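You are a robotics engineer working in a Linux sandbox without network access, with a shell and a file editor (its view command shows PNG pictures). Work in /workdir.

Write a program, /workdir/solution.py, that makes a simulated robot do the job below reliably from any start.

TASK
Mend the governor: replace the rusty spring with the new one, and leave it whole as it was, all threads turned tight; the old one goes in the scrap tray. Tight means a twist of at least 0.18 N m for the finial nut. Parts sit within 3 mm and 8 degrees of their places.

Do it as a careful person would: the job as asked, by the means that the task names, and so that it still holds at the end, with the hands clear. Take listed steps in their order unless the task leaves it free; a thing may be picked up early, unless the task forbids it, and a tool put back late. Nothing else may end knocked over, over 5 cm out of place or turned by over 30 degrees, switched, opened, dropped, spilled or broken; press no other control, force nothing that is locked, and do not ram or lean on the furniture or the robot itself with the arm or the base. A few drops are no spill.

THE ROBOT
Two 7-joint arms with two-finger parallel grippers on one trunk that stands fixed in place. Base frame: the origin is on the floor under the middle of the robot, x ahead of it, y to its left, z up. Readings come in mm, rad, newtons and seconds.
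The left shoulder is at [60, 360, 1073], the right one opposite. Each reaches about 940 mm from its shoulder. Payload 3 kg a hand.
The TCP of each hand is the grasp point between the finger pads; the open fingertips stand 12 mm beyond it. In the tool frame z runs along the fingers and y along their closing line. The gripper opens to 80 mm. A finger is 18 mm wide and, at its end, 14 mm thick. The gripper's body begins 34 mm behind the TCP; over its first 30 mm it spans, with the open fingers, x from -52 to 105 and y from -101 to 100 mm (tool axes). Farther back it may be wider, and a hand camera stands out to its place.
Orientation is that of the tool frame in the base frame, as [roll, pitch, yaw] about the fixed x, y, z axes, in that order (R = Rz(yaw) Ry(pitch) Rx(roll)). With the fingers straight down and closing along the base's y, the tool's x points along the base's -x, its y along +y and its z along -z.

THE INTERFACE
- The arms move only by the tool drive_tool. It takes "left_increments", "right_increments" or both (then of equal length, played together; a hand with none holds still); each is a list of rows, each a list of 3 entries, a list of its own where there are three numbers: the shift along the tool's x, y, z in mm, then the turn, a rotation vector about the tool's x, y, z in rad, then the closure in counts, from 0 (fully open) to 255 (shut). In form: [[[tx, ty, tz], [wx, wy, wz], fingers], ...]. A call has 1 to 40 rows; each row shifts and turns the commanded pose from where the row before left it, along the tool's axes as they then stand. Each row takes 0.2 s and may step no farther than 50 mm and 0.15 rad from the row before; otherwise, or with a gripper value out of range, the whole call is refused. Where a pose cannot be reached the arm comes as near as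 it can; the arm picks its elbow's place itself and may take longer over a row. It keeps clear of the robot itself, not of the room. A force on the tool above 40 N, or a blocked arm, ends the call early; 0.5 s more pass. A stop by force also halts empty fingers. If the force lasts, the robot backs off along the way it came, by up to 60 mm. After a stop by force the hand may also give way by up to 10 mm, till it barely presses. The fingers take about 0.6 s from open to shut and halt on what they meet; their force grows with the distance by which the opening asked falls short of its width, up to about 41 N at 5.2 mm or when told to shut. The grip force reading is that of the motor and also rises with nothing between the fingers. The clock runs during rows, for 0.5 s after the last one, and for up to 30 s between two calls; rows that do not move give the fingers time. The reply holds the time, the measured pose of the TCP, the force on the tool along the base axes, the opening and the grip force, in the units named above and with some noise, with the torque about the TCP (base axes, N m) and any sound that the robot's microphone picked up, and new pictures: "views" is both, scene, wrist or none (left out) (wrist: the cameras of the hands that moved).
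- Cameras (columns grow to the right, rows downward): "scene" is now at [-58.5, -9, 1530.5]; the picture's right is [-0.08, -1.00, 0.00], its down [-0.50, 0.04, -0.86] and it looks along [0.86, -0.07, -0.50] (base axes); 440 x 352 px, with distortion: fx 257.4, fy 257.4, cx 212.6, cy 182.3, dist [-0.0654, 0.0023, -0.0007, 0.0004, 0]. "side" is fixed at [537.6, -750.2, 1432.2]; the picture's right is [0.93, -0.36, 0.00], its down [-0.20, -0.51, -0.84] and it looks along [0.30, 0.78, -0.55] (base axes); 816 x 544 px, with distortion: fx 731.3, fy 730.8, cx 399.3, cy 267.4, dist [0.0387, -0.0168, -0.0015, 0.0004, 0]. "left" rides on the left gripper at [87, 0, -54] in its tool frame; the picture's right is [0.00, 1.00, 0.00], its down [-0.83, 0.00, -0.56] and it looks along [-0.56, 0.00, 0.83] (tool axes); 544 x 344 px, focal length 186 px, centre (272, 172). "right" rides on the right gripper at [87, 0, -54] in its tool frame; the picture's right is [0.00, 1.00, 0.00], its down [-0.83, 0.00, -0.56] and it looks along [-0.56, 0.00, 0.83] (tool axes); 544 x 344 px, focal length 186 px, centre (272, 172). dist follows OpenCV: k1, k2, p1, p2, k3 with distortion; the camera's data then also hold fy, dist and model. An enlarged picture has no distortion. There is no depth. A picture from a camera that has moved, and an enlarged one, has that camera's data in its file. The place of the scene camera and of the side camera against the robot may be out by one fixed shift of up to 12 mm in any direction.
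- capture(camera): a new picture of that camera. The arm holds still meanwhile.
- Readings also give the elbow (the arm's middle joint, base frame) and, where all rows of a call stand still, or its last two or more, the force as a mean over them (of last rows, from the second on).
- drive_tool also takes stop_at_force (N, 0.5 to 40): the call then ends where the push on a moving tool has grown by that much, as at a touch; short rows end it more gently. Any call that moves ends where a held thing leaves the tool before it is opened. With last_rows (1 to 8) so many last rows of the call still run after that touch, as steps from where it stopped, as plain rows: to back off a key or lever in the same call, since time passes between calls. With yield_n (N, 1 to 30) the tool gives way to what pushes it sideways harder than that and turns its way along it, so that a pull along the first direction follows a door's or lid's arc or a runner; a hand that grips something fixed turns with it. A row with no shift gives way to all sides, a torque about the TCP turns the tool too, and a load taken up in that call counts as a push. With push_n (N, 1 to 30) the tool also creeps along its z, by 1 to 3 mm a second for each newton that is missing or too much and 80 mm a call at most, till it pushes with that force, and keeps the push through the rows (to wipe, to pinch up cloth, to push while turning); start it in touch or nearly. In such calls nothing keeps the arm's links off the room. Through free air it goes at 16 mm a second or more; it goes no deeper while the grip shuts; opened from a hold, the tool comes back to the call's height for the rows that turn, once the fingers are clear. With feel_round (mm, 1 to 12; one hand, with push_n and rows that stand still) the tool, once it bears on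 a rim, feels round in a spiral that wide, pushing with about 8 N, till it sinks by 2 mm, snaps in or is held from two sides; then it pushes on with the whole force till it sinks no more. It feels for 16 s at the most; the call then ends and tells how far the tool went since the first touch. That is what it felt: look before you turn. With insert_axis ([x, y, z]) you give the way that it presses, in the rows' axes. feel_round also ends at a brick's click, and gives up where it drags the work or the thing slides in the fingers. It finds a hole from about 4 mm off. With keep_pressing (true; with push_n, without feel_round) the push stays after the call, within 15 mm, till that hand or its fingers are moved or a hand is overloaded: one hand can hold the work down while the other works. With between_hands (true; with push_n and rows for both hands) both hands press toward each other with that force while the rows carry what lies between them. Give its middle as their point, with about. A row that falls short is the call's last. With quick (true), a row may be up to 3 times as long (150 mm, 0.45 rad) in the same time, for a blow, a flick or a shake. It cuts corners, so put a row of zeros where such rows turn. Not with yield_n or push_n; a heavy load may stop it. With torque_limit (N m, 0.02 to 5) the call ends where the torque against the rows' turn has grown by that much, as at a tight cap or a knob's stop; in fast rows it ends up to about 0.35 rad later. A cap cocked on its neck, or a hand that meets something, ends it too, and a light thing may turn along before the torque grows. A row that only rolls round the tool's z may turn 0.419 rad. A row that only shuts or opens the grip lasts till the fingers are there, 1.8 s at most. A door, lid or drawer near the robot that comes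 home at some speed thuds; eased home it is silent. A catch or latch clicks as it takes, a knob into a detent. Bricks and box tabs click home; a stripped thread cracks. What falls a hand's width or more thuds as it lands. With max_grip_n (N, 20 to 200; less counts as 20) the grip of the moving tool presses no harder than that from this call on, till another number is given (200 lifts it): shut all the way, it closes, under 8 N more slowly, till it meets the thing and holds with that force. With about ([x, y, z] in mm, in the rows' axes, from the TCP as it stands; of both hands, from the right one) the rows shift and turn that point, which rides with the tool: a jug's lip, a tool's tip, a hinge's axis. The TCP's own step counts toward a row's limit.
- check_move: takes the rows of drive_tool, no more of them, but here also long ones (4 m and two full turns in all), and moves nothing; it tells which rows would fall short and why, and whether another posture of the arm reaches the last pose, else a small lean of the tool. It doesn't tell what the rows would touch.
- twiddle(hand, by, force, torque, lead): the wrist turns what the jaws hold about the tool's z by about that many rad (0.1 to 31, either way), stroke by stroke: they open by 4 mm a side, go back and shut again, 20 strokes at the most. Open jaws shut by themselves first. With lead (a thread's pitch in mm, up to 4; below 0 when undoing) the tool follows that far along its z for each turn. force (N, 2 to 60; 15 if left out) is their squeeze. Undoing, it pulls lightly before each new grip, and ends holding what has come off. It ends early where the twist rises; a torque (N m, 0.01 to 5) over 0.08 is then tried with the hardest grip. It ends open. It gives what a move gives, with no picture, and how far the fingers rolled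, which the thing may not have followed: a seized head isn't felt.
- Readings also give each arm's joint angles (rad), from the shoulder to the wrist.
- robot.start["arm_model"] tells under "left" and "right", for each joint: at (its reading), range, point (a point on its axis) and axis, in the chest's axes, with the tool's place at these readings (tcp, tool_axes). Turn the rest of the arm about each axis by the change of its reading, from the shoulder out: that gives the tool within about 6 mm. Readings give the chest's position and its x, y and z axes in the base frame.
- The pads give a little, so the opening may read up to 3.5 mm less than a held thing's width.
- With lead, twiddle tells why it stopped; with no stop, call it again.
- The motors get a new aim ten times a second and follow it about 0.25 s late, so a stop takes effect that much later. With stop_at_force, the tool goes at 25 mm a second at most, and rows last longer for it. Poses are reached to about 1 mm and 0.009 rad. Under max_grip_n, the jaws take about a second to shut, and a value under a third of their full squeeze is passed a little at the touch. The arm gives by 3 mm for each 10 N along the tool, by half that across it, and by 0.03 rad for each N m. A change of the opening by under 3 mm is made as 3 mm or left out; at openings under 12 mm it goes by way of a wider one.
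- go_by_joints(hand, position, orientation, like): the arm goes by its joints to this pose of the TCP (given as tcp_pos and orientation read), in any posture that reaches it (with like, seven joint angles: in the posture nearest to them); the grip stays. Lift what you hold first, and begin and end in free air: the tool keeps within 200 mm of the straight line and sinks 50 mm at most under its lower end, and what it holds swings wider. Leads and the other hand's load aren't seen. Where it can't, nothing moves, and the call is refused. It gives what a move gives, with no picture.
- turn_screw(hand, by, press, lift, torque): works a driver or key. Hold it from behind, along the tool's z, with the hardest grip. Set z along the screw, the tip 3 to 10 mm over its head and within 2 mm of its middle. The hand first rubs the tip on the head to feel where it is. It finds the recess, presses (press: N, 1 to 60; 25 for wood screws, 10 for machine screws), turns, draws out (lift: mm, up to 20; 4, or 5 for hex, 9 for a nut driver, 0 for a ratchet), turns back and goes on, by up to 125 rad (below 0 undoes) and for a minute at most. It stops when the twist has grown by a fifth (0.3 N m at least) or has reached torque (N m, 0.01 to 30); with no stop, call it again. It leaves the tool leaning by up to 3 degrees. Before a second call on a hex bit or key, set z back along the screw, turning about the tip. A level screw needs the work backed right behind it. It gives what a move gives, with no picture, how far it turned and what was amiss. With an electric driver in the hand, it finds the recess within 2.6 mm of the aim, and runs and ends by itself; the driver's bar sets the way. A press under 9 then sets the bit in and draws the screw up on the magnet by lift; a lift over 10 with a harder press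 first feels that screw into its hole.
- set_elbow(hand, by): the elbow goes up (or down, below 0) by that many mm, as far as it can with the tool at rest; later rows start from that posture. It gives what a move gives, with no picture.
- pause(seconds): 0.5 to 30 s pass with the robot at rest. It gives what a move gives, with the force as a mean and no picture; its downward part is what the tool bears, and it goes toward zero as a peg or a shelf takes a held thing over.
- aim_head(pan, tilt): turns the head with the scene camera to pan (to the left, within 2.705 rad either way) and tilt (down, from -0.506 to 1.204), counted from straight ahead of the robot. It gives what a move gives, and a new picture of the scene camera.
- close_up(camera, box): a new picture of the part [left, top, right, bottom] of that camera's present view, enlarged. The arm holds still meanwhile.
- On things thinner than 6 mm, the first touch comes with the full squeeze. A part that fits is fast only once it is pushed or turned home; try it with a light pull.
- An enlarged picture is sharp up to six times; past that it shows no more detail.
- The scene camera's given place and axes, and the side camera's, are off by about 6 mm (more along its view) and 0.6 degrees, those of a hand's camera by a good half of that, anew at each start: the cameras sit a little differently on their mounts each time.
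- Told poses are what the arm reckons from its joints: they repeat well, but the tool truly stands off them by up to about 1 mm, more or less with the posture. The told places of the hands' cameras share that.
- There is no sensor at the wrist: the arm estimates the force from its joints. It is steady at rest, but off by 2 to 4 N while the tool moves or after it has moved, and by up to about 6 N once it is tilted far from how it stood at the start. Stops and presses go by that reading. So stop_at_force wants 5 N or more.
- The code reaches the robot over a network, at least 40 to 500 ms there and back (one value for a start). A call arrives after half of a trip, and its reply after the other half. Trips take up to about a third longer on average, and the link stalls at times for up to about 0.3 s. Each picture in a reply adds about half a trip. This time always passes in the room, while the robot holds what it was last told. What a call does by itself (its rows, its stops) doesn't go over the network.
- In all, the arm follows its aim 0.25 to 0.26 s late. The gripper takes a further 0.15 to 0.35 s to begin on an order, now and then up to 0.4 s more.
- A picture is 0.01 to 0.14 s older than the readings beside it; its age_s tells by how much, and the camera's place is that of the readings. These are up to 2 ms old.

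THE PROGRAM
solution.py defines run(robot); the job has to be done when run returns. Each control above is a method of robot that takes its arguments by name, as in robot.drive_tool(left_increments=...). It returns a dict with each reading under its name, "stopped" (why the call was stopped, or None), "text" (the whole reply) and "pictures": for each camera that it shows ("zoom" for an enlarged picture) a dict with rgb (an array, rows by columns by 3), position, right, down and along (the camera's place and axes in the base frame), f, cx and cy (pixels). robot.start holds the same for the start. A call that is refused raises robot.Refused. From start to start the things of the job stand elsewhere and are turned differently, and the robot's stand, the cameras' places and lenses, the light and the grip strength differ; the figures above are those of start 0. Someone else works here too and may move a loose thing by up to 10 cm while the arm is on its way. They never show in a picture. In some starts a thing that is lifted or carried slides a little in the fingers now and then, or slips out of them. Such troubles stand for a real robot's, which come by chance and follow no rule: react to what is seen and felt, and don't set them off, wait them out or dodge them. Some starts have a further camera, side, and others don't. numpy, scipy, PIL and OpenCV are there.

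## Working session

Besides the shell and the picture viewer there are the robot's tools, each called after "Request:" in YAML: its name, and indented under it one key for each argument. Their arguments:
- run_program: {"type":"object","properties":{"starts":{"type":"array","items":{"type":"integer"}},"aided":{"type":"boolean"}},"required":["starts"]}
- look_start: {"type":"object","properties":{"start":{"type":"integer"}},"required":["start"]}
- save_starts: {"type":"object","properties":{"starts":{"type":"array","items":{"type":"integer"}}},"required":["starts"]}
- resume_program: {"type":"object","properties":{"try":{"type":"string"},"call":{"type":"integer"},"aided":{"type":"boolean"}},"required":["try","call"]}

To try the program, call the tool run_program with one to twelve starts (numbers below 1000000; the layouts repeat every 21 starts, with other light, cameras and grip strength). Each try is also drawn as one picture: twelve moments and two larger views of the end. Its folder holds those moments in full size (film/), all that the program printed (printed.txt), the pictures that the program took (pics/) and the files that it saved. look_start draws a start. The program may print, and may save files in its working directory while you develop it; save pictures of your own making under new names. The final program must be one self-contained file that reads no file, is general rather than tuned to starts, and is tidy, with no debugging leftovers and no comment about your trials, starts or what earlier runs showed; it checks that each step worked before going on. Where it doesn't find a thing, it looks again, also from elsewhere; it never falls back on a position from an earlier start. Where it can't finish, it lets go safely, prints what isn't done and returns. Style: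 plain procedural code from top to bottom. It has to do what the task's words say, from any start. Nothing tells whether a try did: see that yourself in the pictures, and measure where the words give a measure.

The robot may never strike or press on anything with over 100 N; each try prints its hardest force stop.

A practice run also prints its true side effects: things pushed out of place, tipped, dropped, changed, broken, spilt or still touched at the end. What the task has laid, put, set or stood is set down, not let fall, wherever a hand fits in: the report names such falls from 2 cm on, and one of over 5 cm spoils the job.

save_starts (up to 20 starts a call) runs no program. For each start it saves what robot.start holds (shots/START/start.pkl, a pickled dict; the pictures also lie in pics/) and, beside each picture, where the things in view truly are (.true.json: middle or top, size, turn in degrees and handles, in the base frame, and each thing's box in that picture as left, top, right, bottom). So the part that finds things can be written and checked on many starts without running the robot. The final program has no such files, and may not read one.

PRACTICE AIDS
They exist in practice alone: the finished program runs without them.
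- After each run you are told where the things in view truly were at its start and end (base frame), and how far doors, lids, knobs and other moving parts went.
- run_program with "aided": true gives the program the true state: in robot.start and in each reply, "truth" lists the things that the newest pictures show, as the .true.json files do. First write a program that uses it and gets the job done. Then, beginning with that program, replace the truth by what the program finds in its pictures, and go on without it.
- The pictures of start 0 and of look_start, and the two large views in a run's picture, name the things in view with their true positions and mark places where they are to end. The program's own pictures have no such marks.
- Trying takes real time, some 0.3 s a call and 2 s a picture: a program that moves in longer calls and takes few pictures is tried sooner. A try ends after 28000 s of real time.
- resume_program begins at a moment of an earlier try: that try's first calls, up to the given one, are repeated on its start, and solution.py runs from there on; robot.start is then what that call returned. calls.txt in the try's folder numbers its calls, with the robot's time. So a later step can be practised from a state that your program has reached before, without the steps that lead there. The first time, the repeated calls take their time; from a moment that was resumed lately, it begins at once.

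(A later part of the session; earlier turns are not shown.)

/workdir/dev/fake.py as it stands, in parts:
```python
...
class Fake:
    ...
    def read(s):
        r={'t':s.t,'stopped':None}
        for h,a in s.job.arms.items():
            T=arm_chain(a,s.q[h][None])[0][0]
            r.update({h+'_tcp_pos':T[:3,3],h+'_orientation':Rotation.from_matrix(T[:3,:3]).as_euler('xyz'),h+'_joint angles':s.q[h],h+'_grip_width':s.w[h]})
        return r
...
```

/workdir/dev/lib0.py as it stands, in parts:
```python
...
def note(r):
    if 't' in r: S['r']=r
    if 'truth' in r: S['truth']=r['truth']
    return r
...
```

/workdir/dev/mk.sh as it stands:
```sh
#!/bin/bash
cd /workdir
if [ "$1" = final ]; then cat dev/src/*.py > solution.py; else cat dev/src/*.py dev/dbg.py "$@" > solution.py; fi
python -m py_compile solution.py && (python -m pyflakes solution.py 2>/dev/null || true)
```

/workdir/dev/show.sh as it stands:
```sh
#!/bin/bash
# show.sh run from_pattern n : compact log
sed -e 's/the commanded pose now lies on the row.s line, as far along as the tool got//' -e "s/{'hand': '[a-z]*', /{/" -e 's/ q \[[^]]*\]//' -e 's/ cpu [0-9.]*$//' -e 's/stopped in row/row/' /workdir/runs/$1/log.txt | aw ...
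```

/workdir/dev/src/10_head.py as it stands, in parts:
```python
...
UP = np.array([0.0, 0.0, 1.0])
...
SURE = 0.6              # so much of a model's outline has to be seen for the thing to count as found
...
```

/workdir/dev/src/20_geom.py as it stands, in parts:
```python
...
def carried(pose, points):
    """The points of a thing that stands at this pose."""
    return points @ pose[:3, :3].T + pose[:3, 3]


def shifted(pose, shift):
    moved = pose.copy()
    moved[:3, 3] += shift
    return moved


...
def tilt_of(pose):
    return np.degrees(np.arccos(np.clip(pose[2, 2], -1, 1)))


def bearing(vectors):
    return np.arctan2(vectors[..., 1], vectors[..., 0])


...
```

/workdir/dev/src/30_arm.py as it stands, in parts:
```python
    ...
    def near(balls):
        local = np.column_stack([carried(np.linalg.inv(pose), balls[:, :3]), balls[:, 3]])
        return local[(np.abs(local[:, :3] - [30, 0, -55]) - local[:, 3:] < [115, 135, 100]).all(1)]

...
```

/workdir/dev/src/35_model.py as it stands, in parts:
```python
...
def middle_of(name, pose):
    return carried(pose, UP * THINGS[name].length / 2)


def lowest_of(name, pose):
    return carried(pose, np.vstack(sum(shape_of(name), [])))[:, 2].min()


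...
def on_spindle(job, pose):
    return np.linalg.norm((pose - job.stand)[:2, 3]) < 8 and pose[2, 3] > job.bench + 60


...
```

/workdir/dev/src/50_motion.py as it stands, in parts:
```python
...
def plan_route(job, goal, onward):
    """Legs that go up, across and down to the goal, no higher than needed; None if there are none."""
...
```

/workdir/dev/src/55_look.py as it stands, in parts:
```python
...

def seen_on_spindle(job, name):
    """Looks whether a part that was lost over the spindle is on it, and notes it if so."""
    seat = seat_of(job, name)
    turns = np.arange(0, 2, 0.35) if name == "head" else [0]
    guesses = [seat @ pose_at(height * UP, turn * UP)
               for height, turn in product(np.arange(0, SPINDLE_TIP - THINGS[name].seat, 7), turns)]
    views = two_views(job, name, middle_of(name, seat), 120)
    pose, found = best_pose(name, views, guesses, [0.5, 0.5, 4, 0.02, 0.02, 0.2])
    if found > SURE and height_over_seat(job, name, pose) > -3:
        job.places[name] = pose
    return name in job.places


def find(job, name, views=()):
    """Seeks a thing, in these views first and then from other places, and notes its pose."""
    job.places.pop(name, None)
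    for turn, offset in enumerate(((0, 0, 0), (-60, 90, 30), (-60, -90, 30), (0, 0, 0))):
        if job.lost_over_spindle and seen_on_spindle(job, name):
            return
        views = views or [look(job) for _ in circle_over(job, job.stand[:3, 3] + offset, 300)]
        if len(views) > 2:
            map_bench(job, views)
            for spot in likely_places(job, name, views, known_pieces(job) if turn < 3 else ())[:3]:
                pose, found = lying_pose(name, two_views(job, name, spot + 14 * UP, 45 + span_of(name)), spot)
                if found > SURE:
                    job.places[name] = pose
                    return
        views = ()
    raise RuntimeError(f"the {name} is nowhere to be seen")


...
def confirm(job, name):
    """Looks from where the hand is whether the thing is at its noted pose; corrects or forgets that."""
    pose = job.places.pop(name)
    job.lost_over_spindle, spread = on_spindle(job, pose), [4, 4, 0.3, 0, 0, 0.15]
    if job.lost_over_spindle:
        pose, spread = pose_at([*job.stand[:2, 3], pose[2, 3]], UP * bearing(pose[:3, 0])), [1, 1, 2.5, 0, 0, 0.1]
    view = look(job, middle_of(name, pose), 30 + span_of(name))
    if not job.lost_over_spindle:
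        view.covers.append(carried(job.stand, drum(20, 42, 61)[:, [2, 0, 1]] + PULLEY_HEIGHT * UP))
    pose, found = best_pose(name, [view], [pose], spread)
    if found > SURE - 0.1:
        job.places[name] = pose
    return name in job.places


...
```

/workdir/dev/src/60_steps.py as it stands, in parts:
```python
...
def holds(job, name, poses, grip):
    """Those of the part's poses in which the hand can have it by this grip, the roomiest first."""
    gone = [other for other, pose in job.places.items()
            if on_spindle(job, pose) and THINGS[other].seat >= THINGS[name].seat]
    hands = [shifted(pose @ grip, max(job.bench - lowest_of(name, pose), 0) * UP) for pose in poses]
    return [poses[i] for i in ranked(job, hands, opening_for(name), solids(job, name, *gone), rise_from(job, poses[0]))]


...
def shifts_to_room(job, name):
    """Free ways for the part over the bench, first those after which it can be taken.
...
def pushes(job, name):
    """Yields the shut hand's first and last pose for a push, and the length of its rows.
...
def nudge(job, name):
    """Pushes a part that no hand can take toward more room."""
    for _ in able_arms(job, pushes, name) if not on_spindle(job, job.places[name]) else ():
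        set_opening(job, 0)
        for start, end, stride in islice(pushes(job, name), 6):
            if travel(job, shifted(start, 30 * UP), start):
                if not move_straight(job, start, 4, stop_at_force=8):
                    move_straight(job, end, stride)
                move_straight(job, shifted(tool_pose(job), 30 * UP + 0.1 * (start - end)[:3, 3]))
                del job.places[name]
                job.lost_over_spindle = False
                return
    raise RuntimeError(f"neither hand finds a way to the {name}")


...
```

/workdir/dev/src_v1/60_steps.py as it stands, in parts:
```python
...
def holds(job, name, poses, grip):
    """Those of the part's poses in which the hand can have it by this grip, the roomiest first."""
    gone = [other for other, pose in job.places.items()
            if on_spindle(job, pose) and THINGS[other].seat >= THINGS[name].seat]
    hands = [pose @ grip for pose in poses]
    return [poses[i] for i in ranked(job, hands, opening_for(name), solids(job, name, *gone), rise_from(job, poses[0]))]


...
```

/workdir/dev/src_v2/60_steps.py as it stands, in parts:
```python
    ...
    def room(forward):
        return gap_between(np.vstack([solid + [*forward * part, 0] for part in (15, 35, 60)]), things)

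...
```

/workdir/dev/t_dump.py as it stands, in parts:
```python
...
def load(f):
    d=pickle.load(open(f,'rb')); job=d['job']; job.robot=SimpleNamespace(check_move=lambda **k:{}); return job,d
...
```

Request:
run_program:
  starts: [64,65,67,68,69,70,71,72,74,75,76,84]
  aided: true

```text
start 64: the program ran to its end; ended at 795 s after 257 calls; force stops 0; side effects: none; picture: runs/059_start64/film.png
truly, at the start (base frame, mm): spring middle [498.0, 6.0, 754.0], turned -159.0 degrees; governor sleeve middle [495.0, -100.0, 850.0], turned -180.0 degrees; three-ball governor head middle [495.0, -105.0, 886.0], turned -180.0 degrees; finial nut middle [495.0, -100.0, 925.0], turned -180.0 degrees; rusty spring middle [495.0, -100.0, 826.0], turned -180.0 degrees; scrap tray top [645.0, -35.0, 744.0], turned -180.0 degrees; leaflet middle [488.0, -432.0, 873.0], turned -178.0 degrees
truly, at the end (base frame, mm): spring middle [495.0, -100.0, 826.0], turned -148.0 degrees; governor sleeve middle [495.0, -100.0, 850.0], turned 121.0 degrees; three-ball governor head middle [495.0, -105.0, 886.0], turned 179.0 degrees; finial nut middle [495.0, -100.0, 925.0], turned -118.0 degrees; rusty spring middle [641.0, -34.0, 758.0], turned -11.0 degrees; scrap tray top [645.0, -35.0, 744.0], turned 180.0 degrees
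truly, parts that move: brown card box right side turns from 90 (shut) to 0 (open) degrees: 0 at the start, 0 to 0 on the way, 0 at the end; brown card box right back ear turns from 90 (shut) to 0 (open) degrees: 0 at the start, 0 to 0 on the way, 0 at the end; brown card box right front ear turns from 90 (shut) to 0 (open) degrees: -0 at the start, -0 to -0 on the way, -0 at the end; brown card box right lid wing turns from 90 (shut) to 0 (open) degrees: 0 at the start, 0 to 0 on the way, 0 at the end
The governor is mended.

start 65: the program ran to its end; ended at 840 s after 246 calls; force stops 0; side effects: none; picture: runs/059_start65/film.png
truly, at the start (base frame, mm): spring middle [413.0, -196.0, 754.0], turned 47.0 degrees; governor sleeve middle [495.0, -150.0, 850.0], turned -180.0 degrees; three-ball governor head middle [495.0, -155.0, 886.0], turned -180.0 degrees; finial nut middle [495.0, -150.0, 925.0], turned -180.0 degrees; rusty spring middle [495.0, -150.0, 826.0], turned -180.0 degrees; scrap tray top [645.0, -85.0, 744.0], turned -180.0 degrees; leaflet middle [502.0, -423.0, 873.0], turned -177.0 degrees
truly, at the end (base frame, mm): spring middle [495.0, -150.0, 826.0], turned -26.0 degrees; governor sleeve middle [495.0, -150.0, 850.0], turned -61.0 degrees; three-ball governor head middle [495.0, -156.0, 886.0], turned 179.0 degrees; finial nut middle [495.0, -150.0, 925.0], turned -135.0 degrees; rusty spring middle [640.0, -84.0, 758.0], turned -39.0 degrees; scrap tray top [645.0, -85.0, 744.0], turned 180.0 degrees
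truly, parts that move: brown card box right side turns from 90 (shut) to 0 (open) degrees: 0 at the start, 0 to 0 on the way, 0 at the end; brown card box right back ear turns from 90 (shut) to 0 (open) degrees: 0 at the start, 0 to 0 on the way, 0 at the end; brown card box right front ear turns from 90 (shut) to 0 (open) degrees: -0 at the start, -0 to -0 on the way, -0 at the end; brown card box right lid wing turns from 90 (shut) to 0 (open) degrees: 0 at the start, 0 to 0 on the way, 0 at the end
The governor is mended.

start 67: the program ran to its end; ended at 883 s after 282 calls; force stops 0; side effects: none; picture: runs/059_start67/film.png
truly, at the start (base frame, mm): spring middle [656.0, -108.0, 754.0], turned 171.0 degrees; governor sleeve middle [750.0, -5.0, 850.0], turned -90.0 degrees; three-ball governor head middle [755.0, -5.0, 886.0], turned -90.0 degrees; finial nut middle [750.0, -5.0, 925.0], turned -90.0 degrees; rusty spring middle [750.0, -5.0, 826.0], turned -90.0 degrees; scrap tray top [685.0, 145.0, 744.0], turned -90.0 degrees
truly, at the end (base frame, mm): spring middle [750.0, -5.0, 826.0], turned 147.0 degrees; governor sleeve middle [750.0, -6.0, 850.0], turned 0.0 degrees; three-ball governor head middle [755.0, -6.0, 886.0], turned -91.0 degrees; finial nut middle [750.0, -5.0, 925.0], turned 95.0 degrees; rusty spring middle [688.0, 135.0, 758.0], turned -96.0 degrees; scrap tray top [685.0, 145.0, 744.0], turned -90.0 degrees
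truly, parts that move: brown card box right side turns from 90 (shut) to 0 (open) degrees: 0 at the start, 0 to 0 on the way, 0 at the end; brown card box right back ear turns from 90 (shut) to 0 (open) degrees: 0 at the start, 0 to 0 on the way, 0 at the end; brown card box right front ear turns from 90 (shut) to 0 (open) degrees: -0 at the start, -0 to -0 on the way, -0 at the end; brown card box front wall turns from 90 (shut) to 0 (open) degrees: -0 at the start, -0 to -0 on the way, -0 at the end; brown card box inner wall turns from 90 (shut) to 0 (open) degrees: 0 at the start, 0 to 0 on the way, 0 at the end; brown card box right lid wing turns from 90 (shut) to 0 (open) degrees: 0 at the start, 0 to 0 on the way, 0 at the end
The nut is not in the fingers.
The governor is mended.

start 68: the program ran to its end; ended at 1350 s after 635 calls; force stops 0; side effects: none; picture: runs/059_start68/film.png
truly, at the start (base frame, mm): spring middle [463.0, -26.0, 754.0], turned -175.0 degrees; governor sleeve middle [545.0, -200.0, 850.0], turned -180.0 degrees; three-ball governor head middle [545.0, -205.0, 886.0], turned -180.0 degrees; finial nut middle [545.0, -200.0, 925.0], turned -180.0 degrees; rusty spring middle [545.0, -200.0, 826.0], turned -180.0 degrees; scrap tray top [695.0, -135.0, 744.0], turned -180.0 degrees; leaflet middle [556.0, -454.0, 873.0], turned -178.0 degrees
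truly, at the end (base frame, mm): spring middle [545.0, -200.0, 826.0], turned -94.0 degrees; governor sleeve middle [545.0, -200.0, 850.0], turned -135.0 degrees; three-ball governor head middle [549.0, -197.0, 886.0], turned -59.0 degrees; finial nut middle [545.0, -200.0, 925.0], turned 179.0 degrees; rusty spring middle [688.0, -136.0, 758.0], turned -160.0 degrees; scrap tray top [695.0, -135.0, 744.0], turned 180.0 degrees
truly, parts that move: brown card box right side turns from 90 (shut) to 0 (open) degrees: 0 at the start, 0 to 0 on the way, 0 at the end; brown card box right back ear turns from 90 (shut) to 0 (open) degrees: 0 at the start, 0 to 0 on the way, 0 at the end; brown card box right front ear turns from 90 (shut) to 0 (open) degrees: -0 at the start, -0 to -0 on the way, -0 at the end; brown card box inner wall turns from 90 (shut) to 0 (open) degrees: 0 at the start, 0 to 0 on the way, 0 at the end; brown card box right lid wing turns from 90 (shut) to 0 (open) degrees: 0 at the start, 0 to 0 on the way, 0 at the end
The nut is not in the fingers.
The nut is not in the fingers.
The sleeve is not in the fingers.
The new spring is not in the fingers.
The new spring is not in the fingers.
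The governor is mended.

start 69: the program ran to its end; ended at 756 s after 250 calls; force stops 0; side effects: none; picture: runs/059_start69/film.png
truly, at the start (base frame, mm): spring middle [473.0, 2.0, 754.0], turned -69.0 degrees; governor sleeve middle [545.0, -50.0, 850.0], turned -180.0 degrees; three-ball governor head middle [545.0, -55.0, 886.0], turned -180.0 degrees; finial nut middle [545.0, -50.0, 925.0], turned -180.0 degrees; rusty spring middle [545.0, -50.0, 826.0], turned -180.0 degrees; scrap tray top [695.0, 15.0, 744.0], turned -180.0 degrees; leaflet middle [546.0, -268.0, 873.0], turned -179.0 degrees
truly, at the end (base frame, mm): spring middle [545.0, -50.0, 826.0], turned -151.0 degrees; governor sleeve middle [545.0, -50.0, 850.0], turned -51.0 degrees; three-ball governor head middle [545.0, -56.0, 886.0], turned 179.0 degrees; finial nut middle [545.0, -50.0, 925.0], turned -171.0 degrees; rusty spring middle [691.0, 14.0, 758.0], turned -31.0 degrees; scrap tray top [695.0, 15.0, 744.0], turned 180.0 degrees
truly, parts that move: brown card box right side turns from 90 (shut) to 0 (open) degrees: 0 at the start, 0 to 0 on the way, 0 at the end; brown card box right back ear turns from 90 (shut) to 0 (open) degrees: 0 at the start, 0 to 0 on the way, 0 at the end; brown card box right front ear turns from 90 (shut) to 0 (open) degrees: -0 at the start, -0 to -0 on the way, -0 at the end; brown card box right lid wing turns from 90 (shut) to 0 (open) degrees: 0 at the start, 0 to 0 on the way, 0 at the end; brown card box inner wall turns from 90 (shut) to 0 (open) degrees: 0 at the start, 0 to 0 on the way, 0 at the end
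The governor is mended.

start 70: the program ran to its end; ended at 857 s after 278 calls; force stops 0; side effects: none; picture: runs/059_start70/film.png
truly, at the start (base frame, mm): spring middle [633.0, -200.0, 754.0], turned 123.0 degrees; governor sleeve middle [545.0, -100.0, 850.0], turned -180.0 degrees; three-ball governor head middle [545.0, -105.0, 886.0], turned -180.0 degrees; finial nut middle [545.0, -100.0, 925.0], turned -180.0 degrees; rusty spring middle [545.0, -100.0, 826.0], turned -180.0 degrees; scrap tray top [695.0, -35.0, 744.0], turned -180.0 degrees; leaflet middle [550.0, -414.0, 873.0], turned -176.0 degrees; scrap tray middle [695.0, -35.0, 752.0], turned -180.0 degrees
truly, at the end (base frame, mm): spring middle [545.0, -100.0, 826.0], turned 121.0 degrees; governor sleeve middle [545.0, -100.0, 850.0], turned -31.0 degrees; three-ball governor head middle [545.0, -105.0, 886.0], turned 180.0 degrees; finial nut middle [545.0, -100.0, 925.0], turned 174.0 degrees; rusty spring middle [689.0, -31.0, 758.0], turned -30.0 degrees; scrap tray top [695.0, -35.0, 744.0], turned 180.0 degrees
truly, parts that move: brown card box right side turns from 90 (shut) to 0 (open) degrees: 0 at the start, 0 to 0 on the way, 0 at the end; brown card box right back ear turns from 90 (shut) to 0 (open) degrees: 0 at the start, 0 to 0 on the way, 0 at the end; brown card box right front ear turns from 90 (shut) to 0 (open) degrees: -0 at the start, -0 to -0 on the way, -0 at the end; brown card box right lid wing turns from 90 (shut) to 0 (open) degrees: 0 at the start, 0 to 0 on the way, 0 at the end
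The sleeve is not in the fingers.
The governor is mended.

start 71: the program ran to its end; ended at 786 s after 239 calls; force stops 0; side effects: none; picture: runs/059_start71/film.png
truly, at the start (base frame, mm): spring middle [695.0, -99.0, 754.0], turned -64.0 degrees; governor sleeve middle [750.0, -5.0, 850.0], turned -90.0 degrees; three-ball governor head middle [755.0, -5.0, 886.0], turned -90.0 degrees; finial nut middle [750.0, -5.0, 925.0], turned -90.0 degrees; rusty spring middle [750.0, -5.0, 826.0], turned -90.0 degrees; scrap tray top [685.0, 145.0, 744.0], turned -90.0 degrees; pressure gauge middle [600.0, 264.0, 749.0], turned -82.0 degrees; steam whistle middle [691.0, 263.0, 749.0], turned -100.0 degrees; brown card box right front ear middle [630.0, 352.0, 741.0], turned to -0.0 degrees (shut 90.0, open 0.0); scrap tray middle [685.0, 145.0, 752.0], turned -90.0 degrees; peg board middle [715.0, -160.0, 750.0], turned -90.0 degrees; brown card box right side middle [720.0, 352.0, 741.0], turned to 0.0 degrees (shut 90.0, open 0.0); red handwheel middle [775.0, 260.0, 749.0], turned -90.0 degrees; brown card box inner wall middle [583.0, 465.0, 741.0], turned to 0.0 degrees (shut 90.0, open 0.0); brown card box wall top middle [607.0, 465.0, 741.0], turned to -0.0 degrees (shut 90.0, open 0.0); brown card box front wall middle [632.0, 465.0, 741.0], turned to -0.0 degrees (shut 90.0, open 0.0)
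truly, at the end (base frame, mm): spring middle [749.0, -5.0, 826.0], turned -11.0 degrees; governor sleeve middle [750.0, -5.0, 850.0], turned 60.0 degrees; three-ball governor head middle [756.0, -5.0, 886.0], turned -89.0 degrees; finial nut middle [750.0, -5.0, 925.0], turned -90.0 degrees; rusty spring middle [685.0, 136.0, 758.0], turned -67.0 degrees; scrap tray top [685.0, 145.0, 744.0], turned -90.0 degrees
truly, parts that move: brown card box right front ear turns from 90 (shut) to 0 (open) degrees: -0 at the start, -0 to -0 on the way, -0 at the end; brown card box right side turns from 90 (shut) to 0 (open) degrees: 0 at the start, 0 to 0 on the way, 0 at the end; brown card box inner wall turns from 90 (shut) to 0 (open) degrees: 0 at the start, 0 to 0 on the way, 0 at the end; brown card box wall top turns from 90 (shut) to 0 (open) degrees: -0 at the start, -0 to -0 on the way, -0 at the end; brown card box front wall turns from 90 (shut) to 0 (open) degrees: -0 at the start, -0 to -0 on the way, -0 at the end; brown card box right back ear turns from 90 (shut) to 0 (open) degrees: 0 at the start, 0 to 0 on the way, 0 at the end; brown card box right lid wing turns from 90 (shut) to 0 (open) degrees: 0 at the start, 0 to 0 on the way, 0 at the end
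The governor is mended.

start 72: the program ran to its end; ended at 788 s after 250 calls; force stops 0; side effects: none; picture: runs/059_start72/film.png
truly, at the start (base frame, mm): spring middle [777.0, 5.0, 754.0], turned -65.0 degrees; governor sleeve middle [750.0, -105.0, 850.0], turned -90.0 degrees; three-ball governor head middle [755.0, -105.0, 886.0], turned -90.0 degrees; finial nut middle [750.0, -105.0, 925.0], turned -90.0 degrees; rusty spring middle [750.0, -105.0, 826.0], turned -90.0 degrees; scrap tray top [614.0, -129.0, 744.0], turned -6.0 degrees; peg board middle [715.0, -260.0, 750.0], turned -90.0 degrees; scrap tray middle [614.0, -129.0, 752.0], turned -6.0 degrees
truly, at the end (base frame, mm): spring middle [750.0, -105.0, 826.0], turned -64.0 degrees; governor sleeve middle [750.0, -105.0, 850.0], turned -126.0 degrees; three-ball governor head middle [755.0, -105.0, 886.0], turned -90.0 degrees; finial nut middle [750.0, -105.0, 925.0], turned 29.0 degrees; rusty spring middle [618.0, -129.0, 758.0], turned 79.0 degrees; scrap tray top [614.0, -129.0, 744.0], turned -6.0 degrees
truly, parts that move: brown card box right side turns from 90 (shut) to 0 (open) degrees: 0 at the start, 0 to 0 on the way, 0 at the end; brown card box right back ear turns from 90 (shut) to 0 (open) degrees: 0 at the start, 0 to 0 on the way, 0 at the end; brown card box right front ear turns from 90 (shut) to 0 (open) degrees: -0 at the start, -0 to -0 on the way, -0 at the end; brown card box wall top turns from 90 (shut) to 0 (open) degrees: -0 at the start, -0 to -0 on the way, -0 at the end; brown card box inner wall turns from 90 (shut) to 0 (open) degrees: 0 at the start, 0 to 0 on the way, 0 at the end; brown card box right lid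 wing turns from 90 (shut) to 0 (open) degrees: 0 at the start, 0 to 0 on the way, 0 at the end
The governor is mended.

start 74: the program ran to its end; ended at 757 s after 241 calls; force stops 0; side effects: none; picture: runs/059_start74/film.png
truly, at the start (base frame, mm): spring middle [245.0, -103.0, 754.0], turned 144.0 degrees; governor sleeve middle [445.0, -200.0, 850.0], turned -180.0 degrees; three-ball governor head middle [445.0, -205.0, 886.0], turned -180.0 degrees; finial nut middle [445.0, -200.0, 925.0], turned -180.0 degrees; rusty spring middle [445.0, -200.0, 826.0], turned -180.0 degrees; scrap tray top [402.0, -85.0, 744.0], turned 6.0 degrees; leaflet middle [446.0, -492.0, 873.0], turned -178.0 degrees; pressure gauge middle [714.0, -50.0, 749.0], turned -172.0 degrees
truly, at the end (base frame, mm): spring middle [446.0, -200.0, 826.0], turned -105.0 degrees; governor sleeve middle [445.0, -200.0, 850.0], turned -180.0 degrees; three-ball governor head middle [445.0, -205.0, 886.0], turned 178.0 degrees; finial nut middle [445.0, -200.0, 925.0], turned -53.0 degrees; rusty spring middle [395.0, -81.0, 758.0], turned -82.0 degrees; scrap tray top [402.0, -85.0, 744.0], turned 6.0 degrees
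truly, parts that move: brown card box right side turns from 90 (shut) to 0 (open) degrees: 0 at the start, 0 to 0 on the way, 0 at the end; brown card box right back ear turns from 90 (shut) to 0 (open) degrees: 0 at the start, 0 to 0 on the way, 0 at the end; brown card box right front ear turns from 90 (shut) to 0 (open) degrees: -0 at the start, -0 to -0 on the way, -0 at the end; brown card box inner wall turns from 90 (shut) to 0 (open) degrees: 0 at the start, 0 to 0 on the way, 0 at the end; brown card box right lid wing turns from 90 (shut) to 0 (open) degrees: 0 at the start, 0 to 0 on the way, 0 at the end
The governor is mended.

start 75: the program ran to its end; ended at 814 s after 240 calls; force stops 0; side effects: none; picture: runs/059_start75/film.png
truly, at the start (base frame, mm): spring middle [681.0, -125.0, 762.0], turned -176.0 degrees; governor sleeve middle [750.0, -5.0, 850.0], turned -90.0 degrees; three-ball governor head middle [755.0, -5.0, 886.0], turned -90.0 degrees; finial nut middle [750.0, -5.0, 925.0], turned -90.0 degrees; rusty spring middle [750.0, -5.0, 826.0], turned -90.0 degrees; scrap tray top [685.0, 145.0, 744.0], turned -90.0 degrees; pressure gauge middle [600.0, 264.0, 749.0], turned -82.0 degrees; steam whistle middle [691.0, 264.0, 749.0], turned -100.0 degrees; scrap tray middle [685.0, 145.0, 752.0], turned -90.0 degrees; brown card box right front ear middle [630.0, 352.0, 741.0], turned to -0.0 degrees (shut 90.0, open 0.0); red handwheel middle [775.0, 260.0, 749.0], turned -90.0 degrees; brown card box right side middle [720.0, 352.0, 741.0], turned to 0.0 degrees (shut 90.0, open 0.0); peg board middle [703.0, -129.0, 750.0], turned -71.0 degrees
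truly, at the end (base frame, mm): spring middle [750.0, -5.0, 826.0], turned -164.0 degrees; governor sleeve middle [750.0, -5.0, 850.0], turned 61.0 degrees; three-ball governor head middle [755.0, -5.0, 886.0], turned -90.0 degrees; finial nut middle [750.0, -5.0, 925.0], turned -67.0 degrees; rusty spring middle [686.0, 137.0, 758.0], turned -104.0 degrees; scrap tray top [685.0, 145.0, 744.0], turned -90.0 degrees
truly, parts that move: brown card box right front ear turns from 90 (shut) to 0 (open) degrees: -0 at the start, -0 to -0 on the way, -0 at the end; brown card box right side turns from 90 (shut) to 0 (open) degrees: 0 at the start, 0 to 0 on the way, 0 at the end; brown card box right back ear turns from 90 (shut) to 0 (open) degrees: 0 at the start, 0 to 0 on the way, 0 at the end; brown card box right lid wing turns from 90 (shut) to 0 (open) degrees: 0 at the start, 0 to 0 on the way, 0 at the end
The governor is mended.

start 76: the program ran to its end; ended at 791 s after 252 calls; force stops 0; side effects: none; picture: runs/059_start76/film.png
truly, at the start (base frame, mm): spring middle [383.0, -11.0, 754.0], turned -165.0 degrees; governor sleeve middle [445.0, -100.0, 850.0], turned -180.0 degrees; three-ball governor head middle [445.0, -105.0, 886.0], turned -180.0 degrees; finial nut middle [445.0, -100.0, 925.0], turned -180.0 degrees; rusty spring middle [445.0, -100.0, 826.0], turned -180.0 degrees; scrap tray top [595.0, -35.0, 744.0], turned -180.0 degrees; leaflet middle [445.0, -393.0, 873.0], turned -174.0 degrees
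truly, at the end (base frame, mm): spring middle [445.0, -100.0, 826.0], turned 146.0 degrees; governor sleeve middle [445.0, -100.0, 850.0], turned -180.0 degrees; three-ball governor head middle [445.0, -106.0, 886.0], turned 179.0 degrees; finial nut middle [445.0, -100.0, 925.0], turned -75.0 degrees; rusty spring middle [590.0, -35.0, 758.0], turned -59.0 degrees; scrap tray top [595.0, -35.0, 744.0], turned 180.0 degrees; leaflet middle [445.0, -393.0, 873.0], turned -174.0 degrees
truly, parts that move: brown card box right side turns from 90 (shut) to 0 (open) degrees: 0 at the start, 0 to 0 on the way, 0 at the end; brown card box right back ear turns from 90 (shut) to 0 (open) degrees: 0 at the start, 0 to 0 on the way, 0 at the end; brown card box right front ear turns from 90 (shut) to 0 (open) degrees: -0 at the start, -0 to -0 on the way, -0 at the end; brown card box right lid wing turns from 90 (shut) to 0 (open) degrees: 0 at the start, 0 to 0 on the way, 0 at the end; brown card box wall top turns from 90 (shut) to 0 (open) degrees: -0 at the start, -0 to -0 on the way, -0 at the end
The governor is mended.

start 84: the program ran to its end; ended at 456 s after 151 calls; force stops 0; side effects: none; picture: runs/059_start84/film.png
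truly, at the start (base frame, mm): spring middle [866.0, -128.0, 751.0], turned -88.0 degrees; governor sleeve middle [800.0, -155.0, 850.0], turned -90.0 degrees; three-ball governor head middle [805.0, -155.0, 886.0], turned -90.0 degrees; finial nut middle [800.0, -155.0, 925.0], turned -90.0 degrees; rusty spring middle [800.0, -155.0, 826.0], turned -90.0 degrees; scrap tray top [735.0, -5.0, 744.0], turned -90.0 degrees
truly, at the end (base frame, mm): spring middle [866.0, -128.0, 751.0], turned -88.0 degrees; governor sleeve middle [638.0, -233.0, 750.0], turned -121.0 degrees; three-ball governor head middle [667.0, -136.0, 766.0], turned -80.0 degrees; finial nut middle [710.0, -220.0, 753.0], turned -112.0 degrees; rusty spring middle [732.0, -3.0, 758.0], turned 116.0 degrees; scrap tray top [735.0, -5.0, 744.0], turned -90.0 degrees
truly, parts that move: brown card box right side turns from 90 (shut) to 0 (open) degrees: 0 at the start, 0 to 0 on the way, 0 at the end; brown card box right back ear turns from 90 (shut) to 0 (open) degrees: 0 at the start, 0 to 0 on the way, 0 at the end; brown card box right front ear turns from 90 (shut) to 0 (open) degrees: -0 at the start, -0 to -0 on the way, -0 at the end; brown card box right lid wing turns from 90 (shut) to 0 (open) degrees: 0 at the start, 0 to 0 on the way, 0 at the end; brown card box inner wall turns from 90 (shut) to 0 (open) degrees: 0 at the start, 0 to 0 on the way, 0 at the end; brown card box front wall turns from 90 (shut) to 0 (open) degrees: -0 at the start, -0 to -0 on the way, -0 at the end; brown card box wall top turns from 90 (shut) to 0 (open) degrees: -0 at the start, -0 to -0 on the way, -0 at the end
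Stopped: neither hand finds a way to the new spring. Not done: new spring to the spindle, sleeve to the spindle, head to the spindle, nut to the spindle
```

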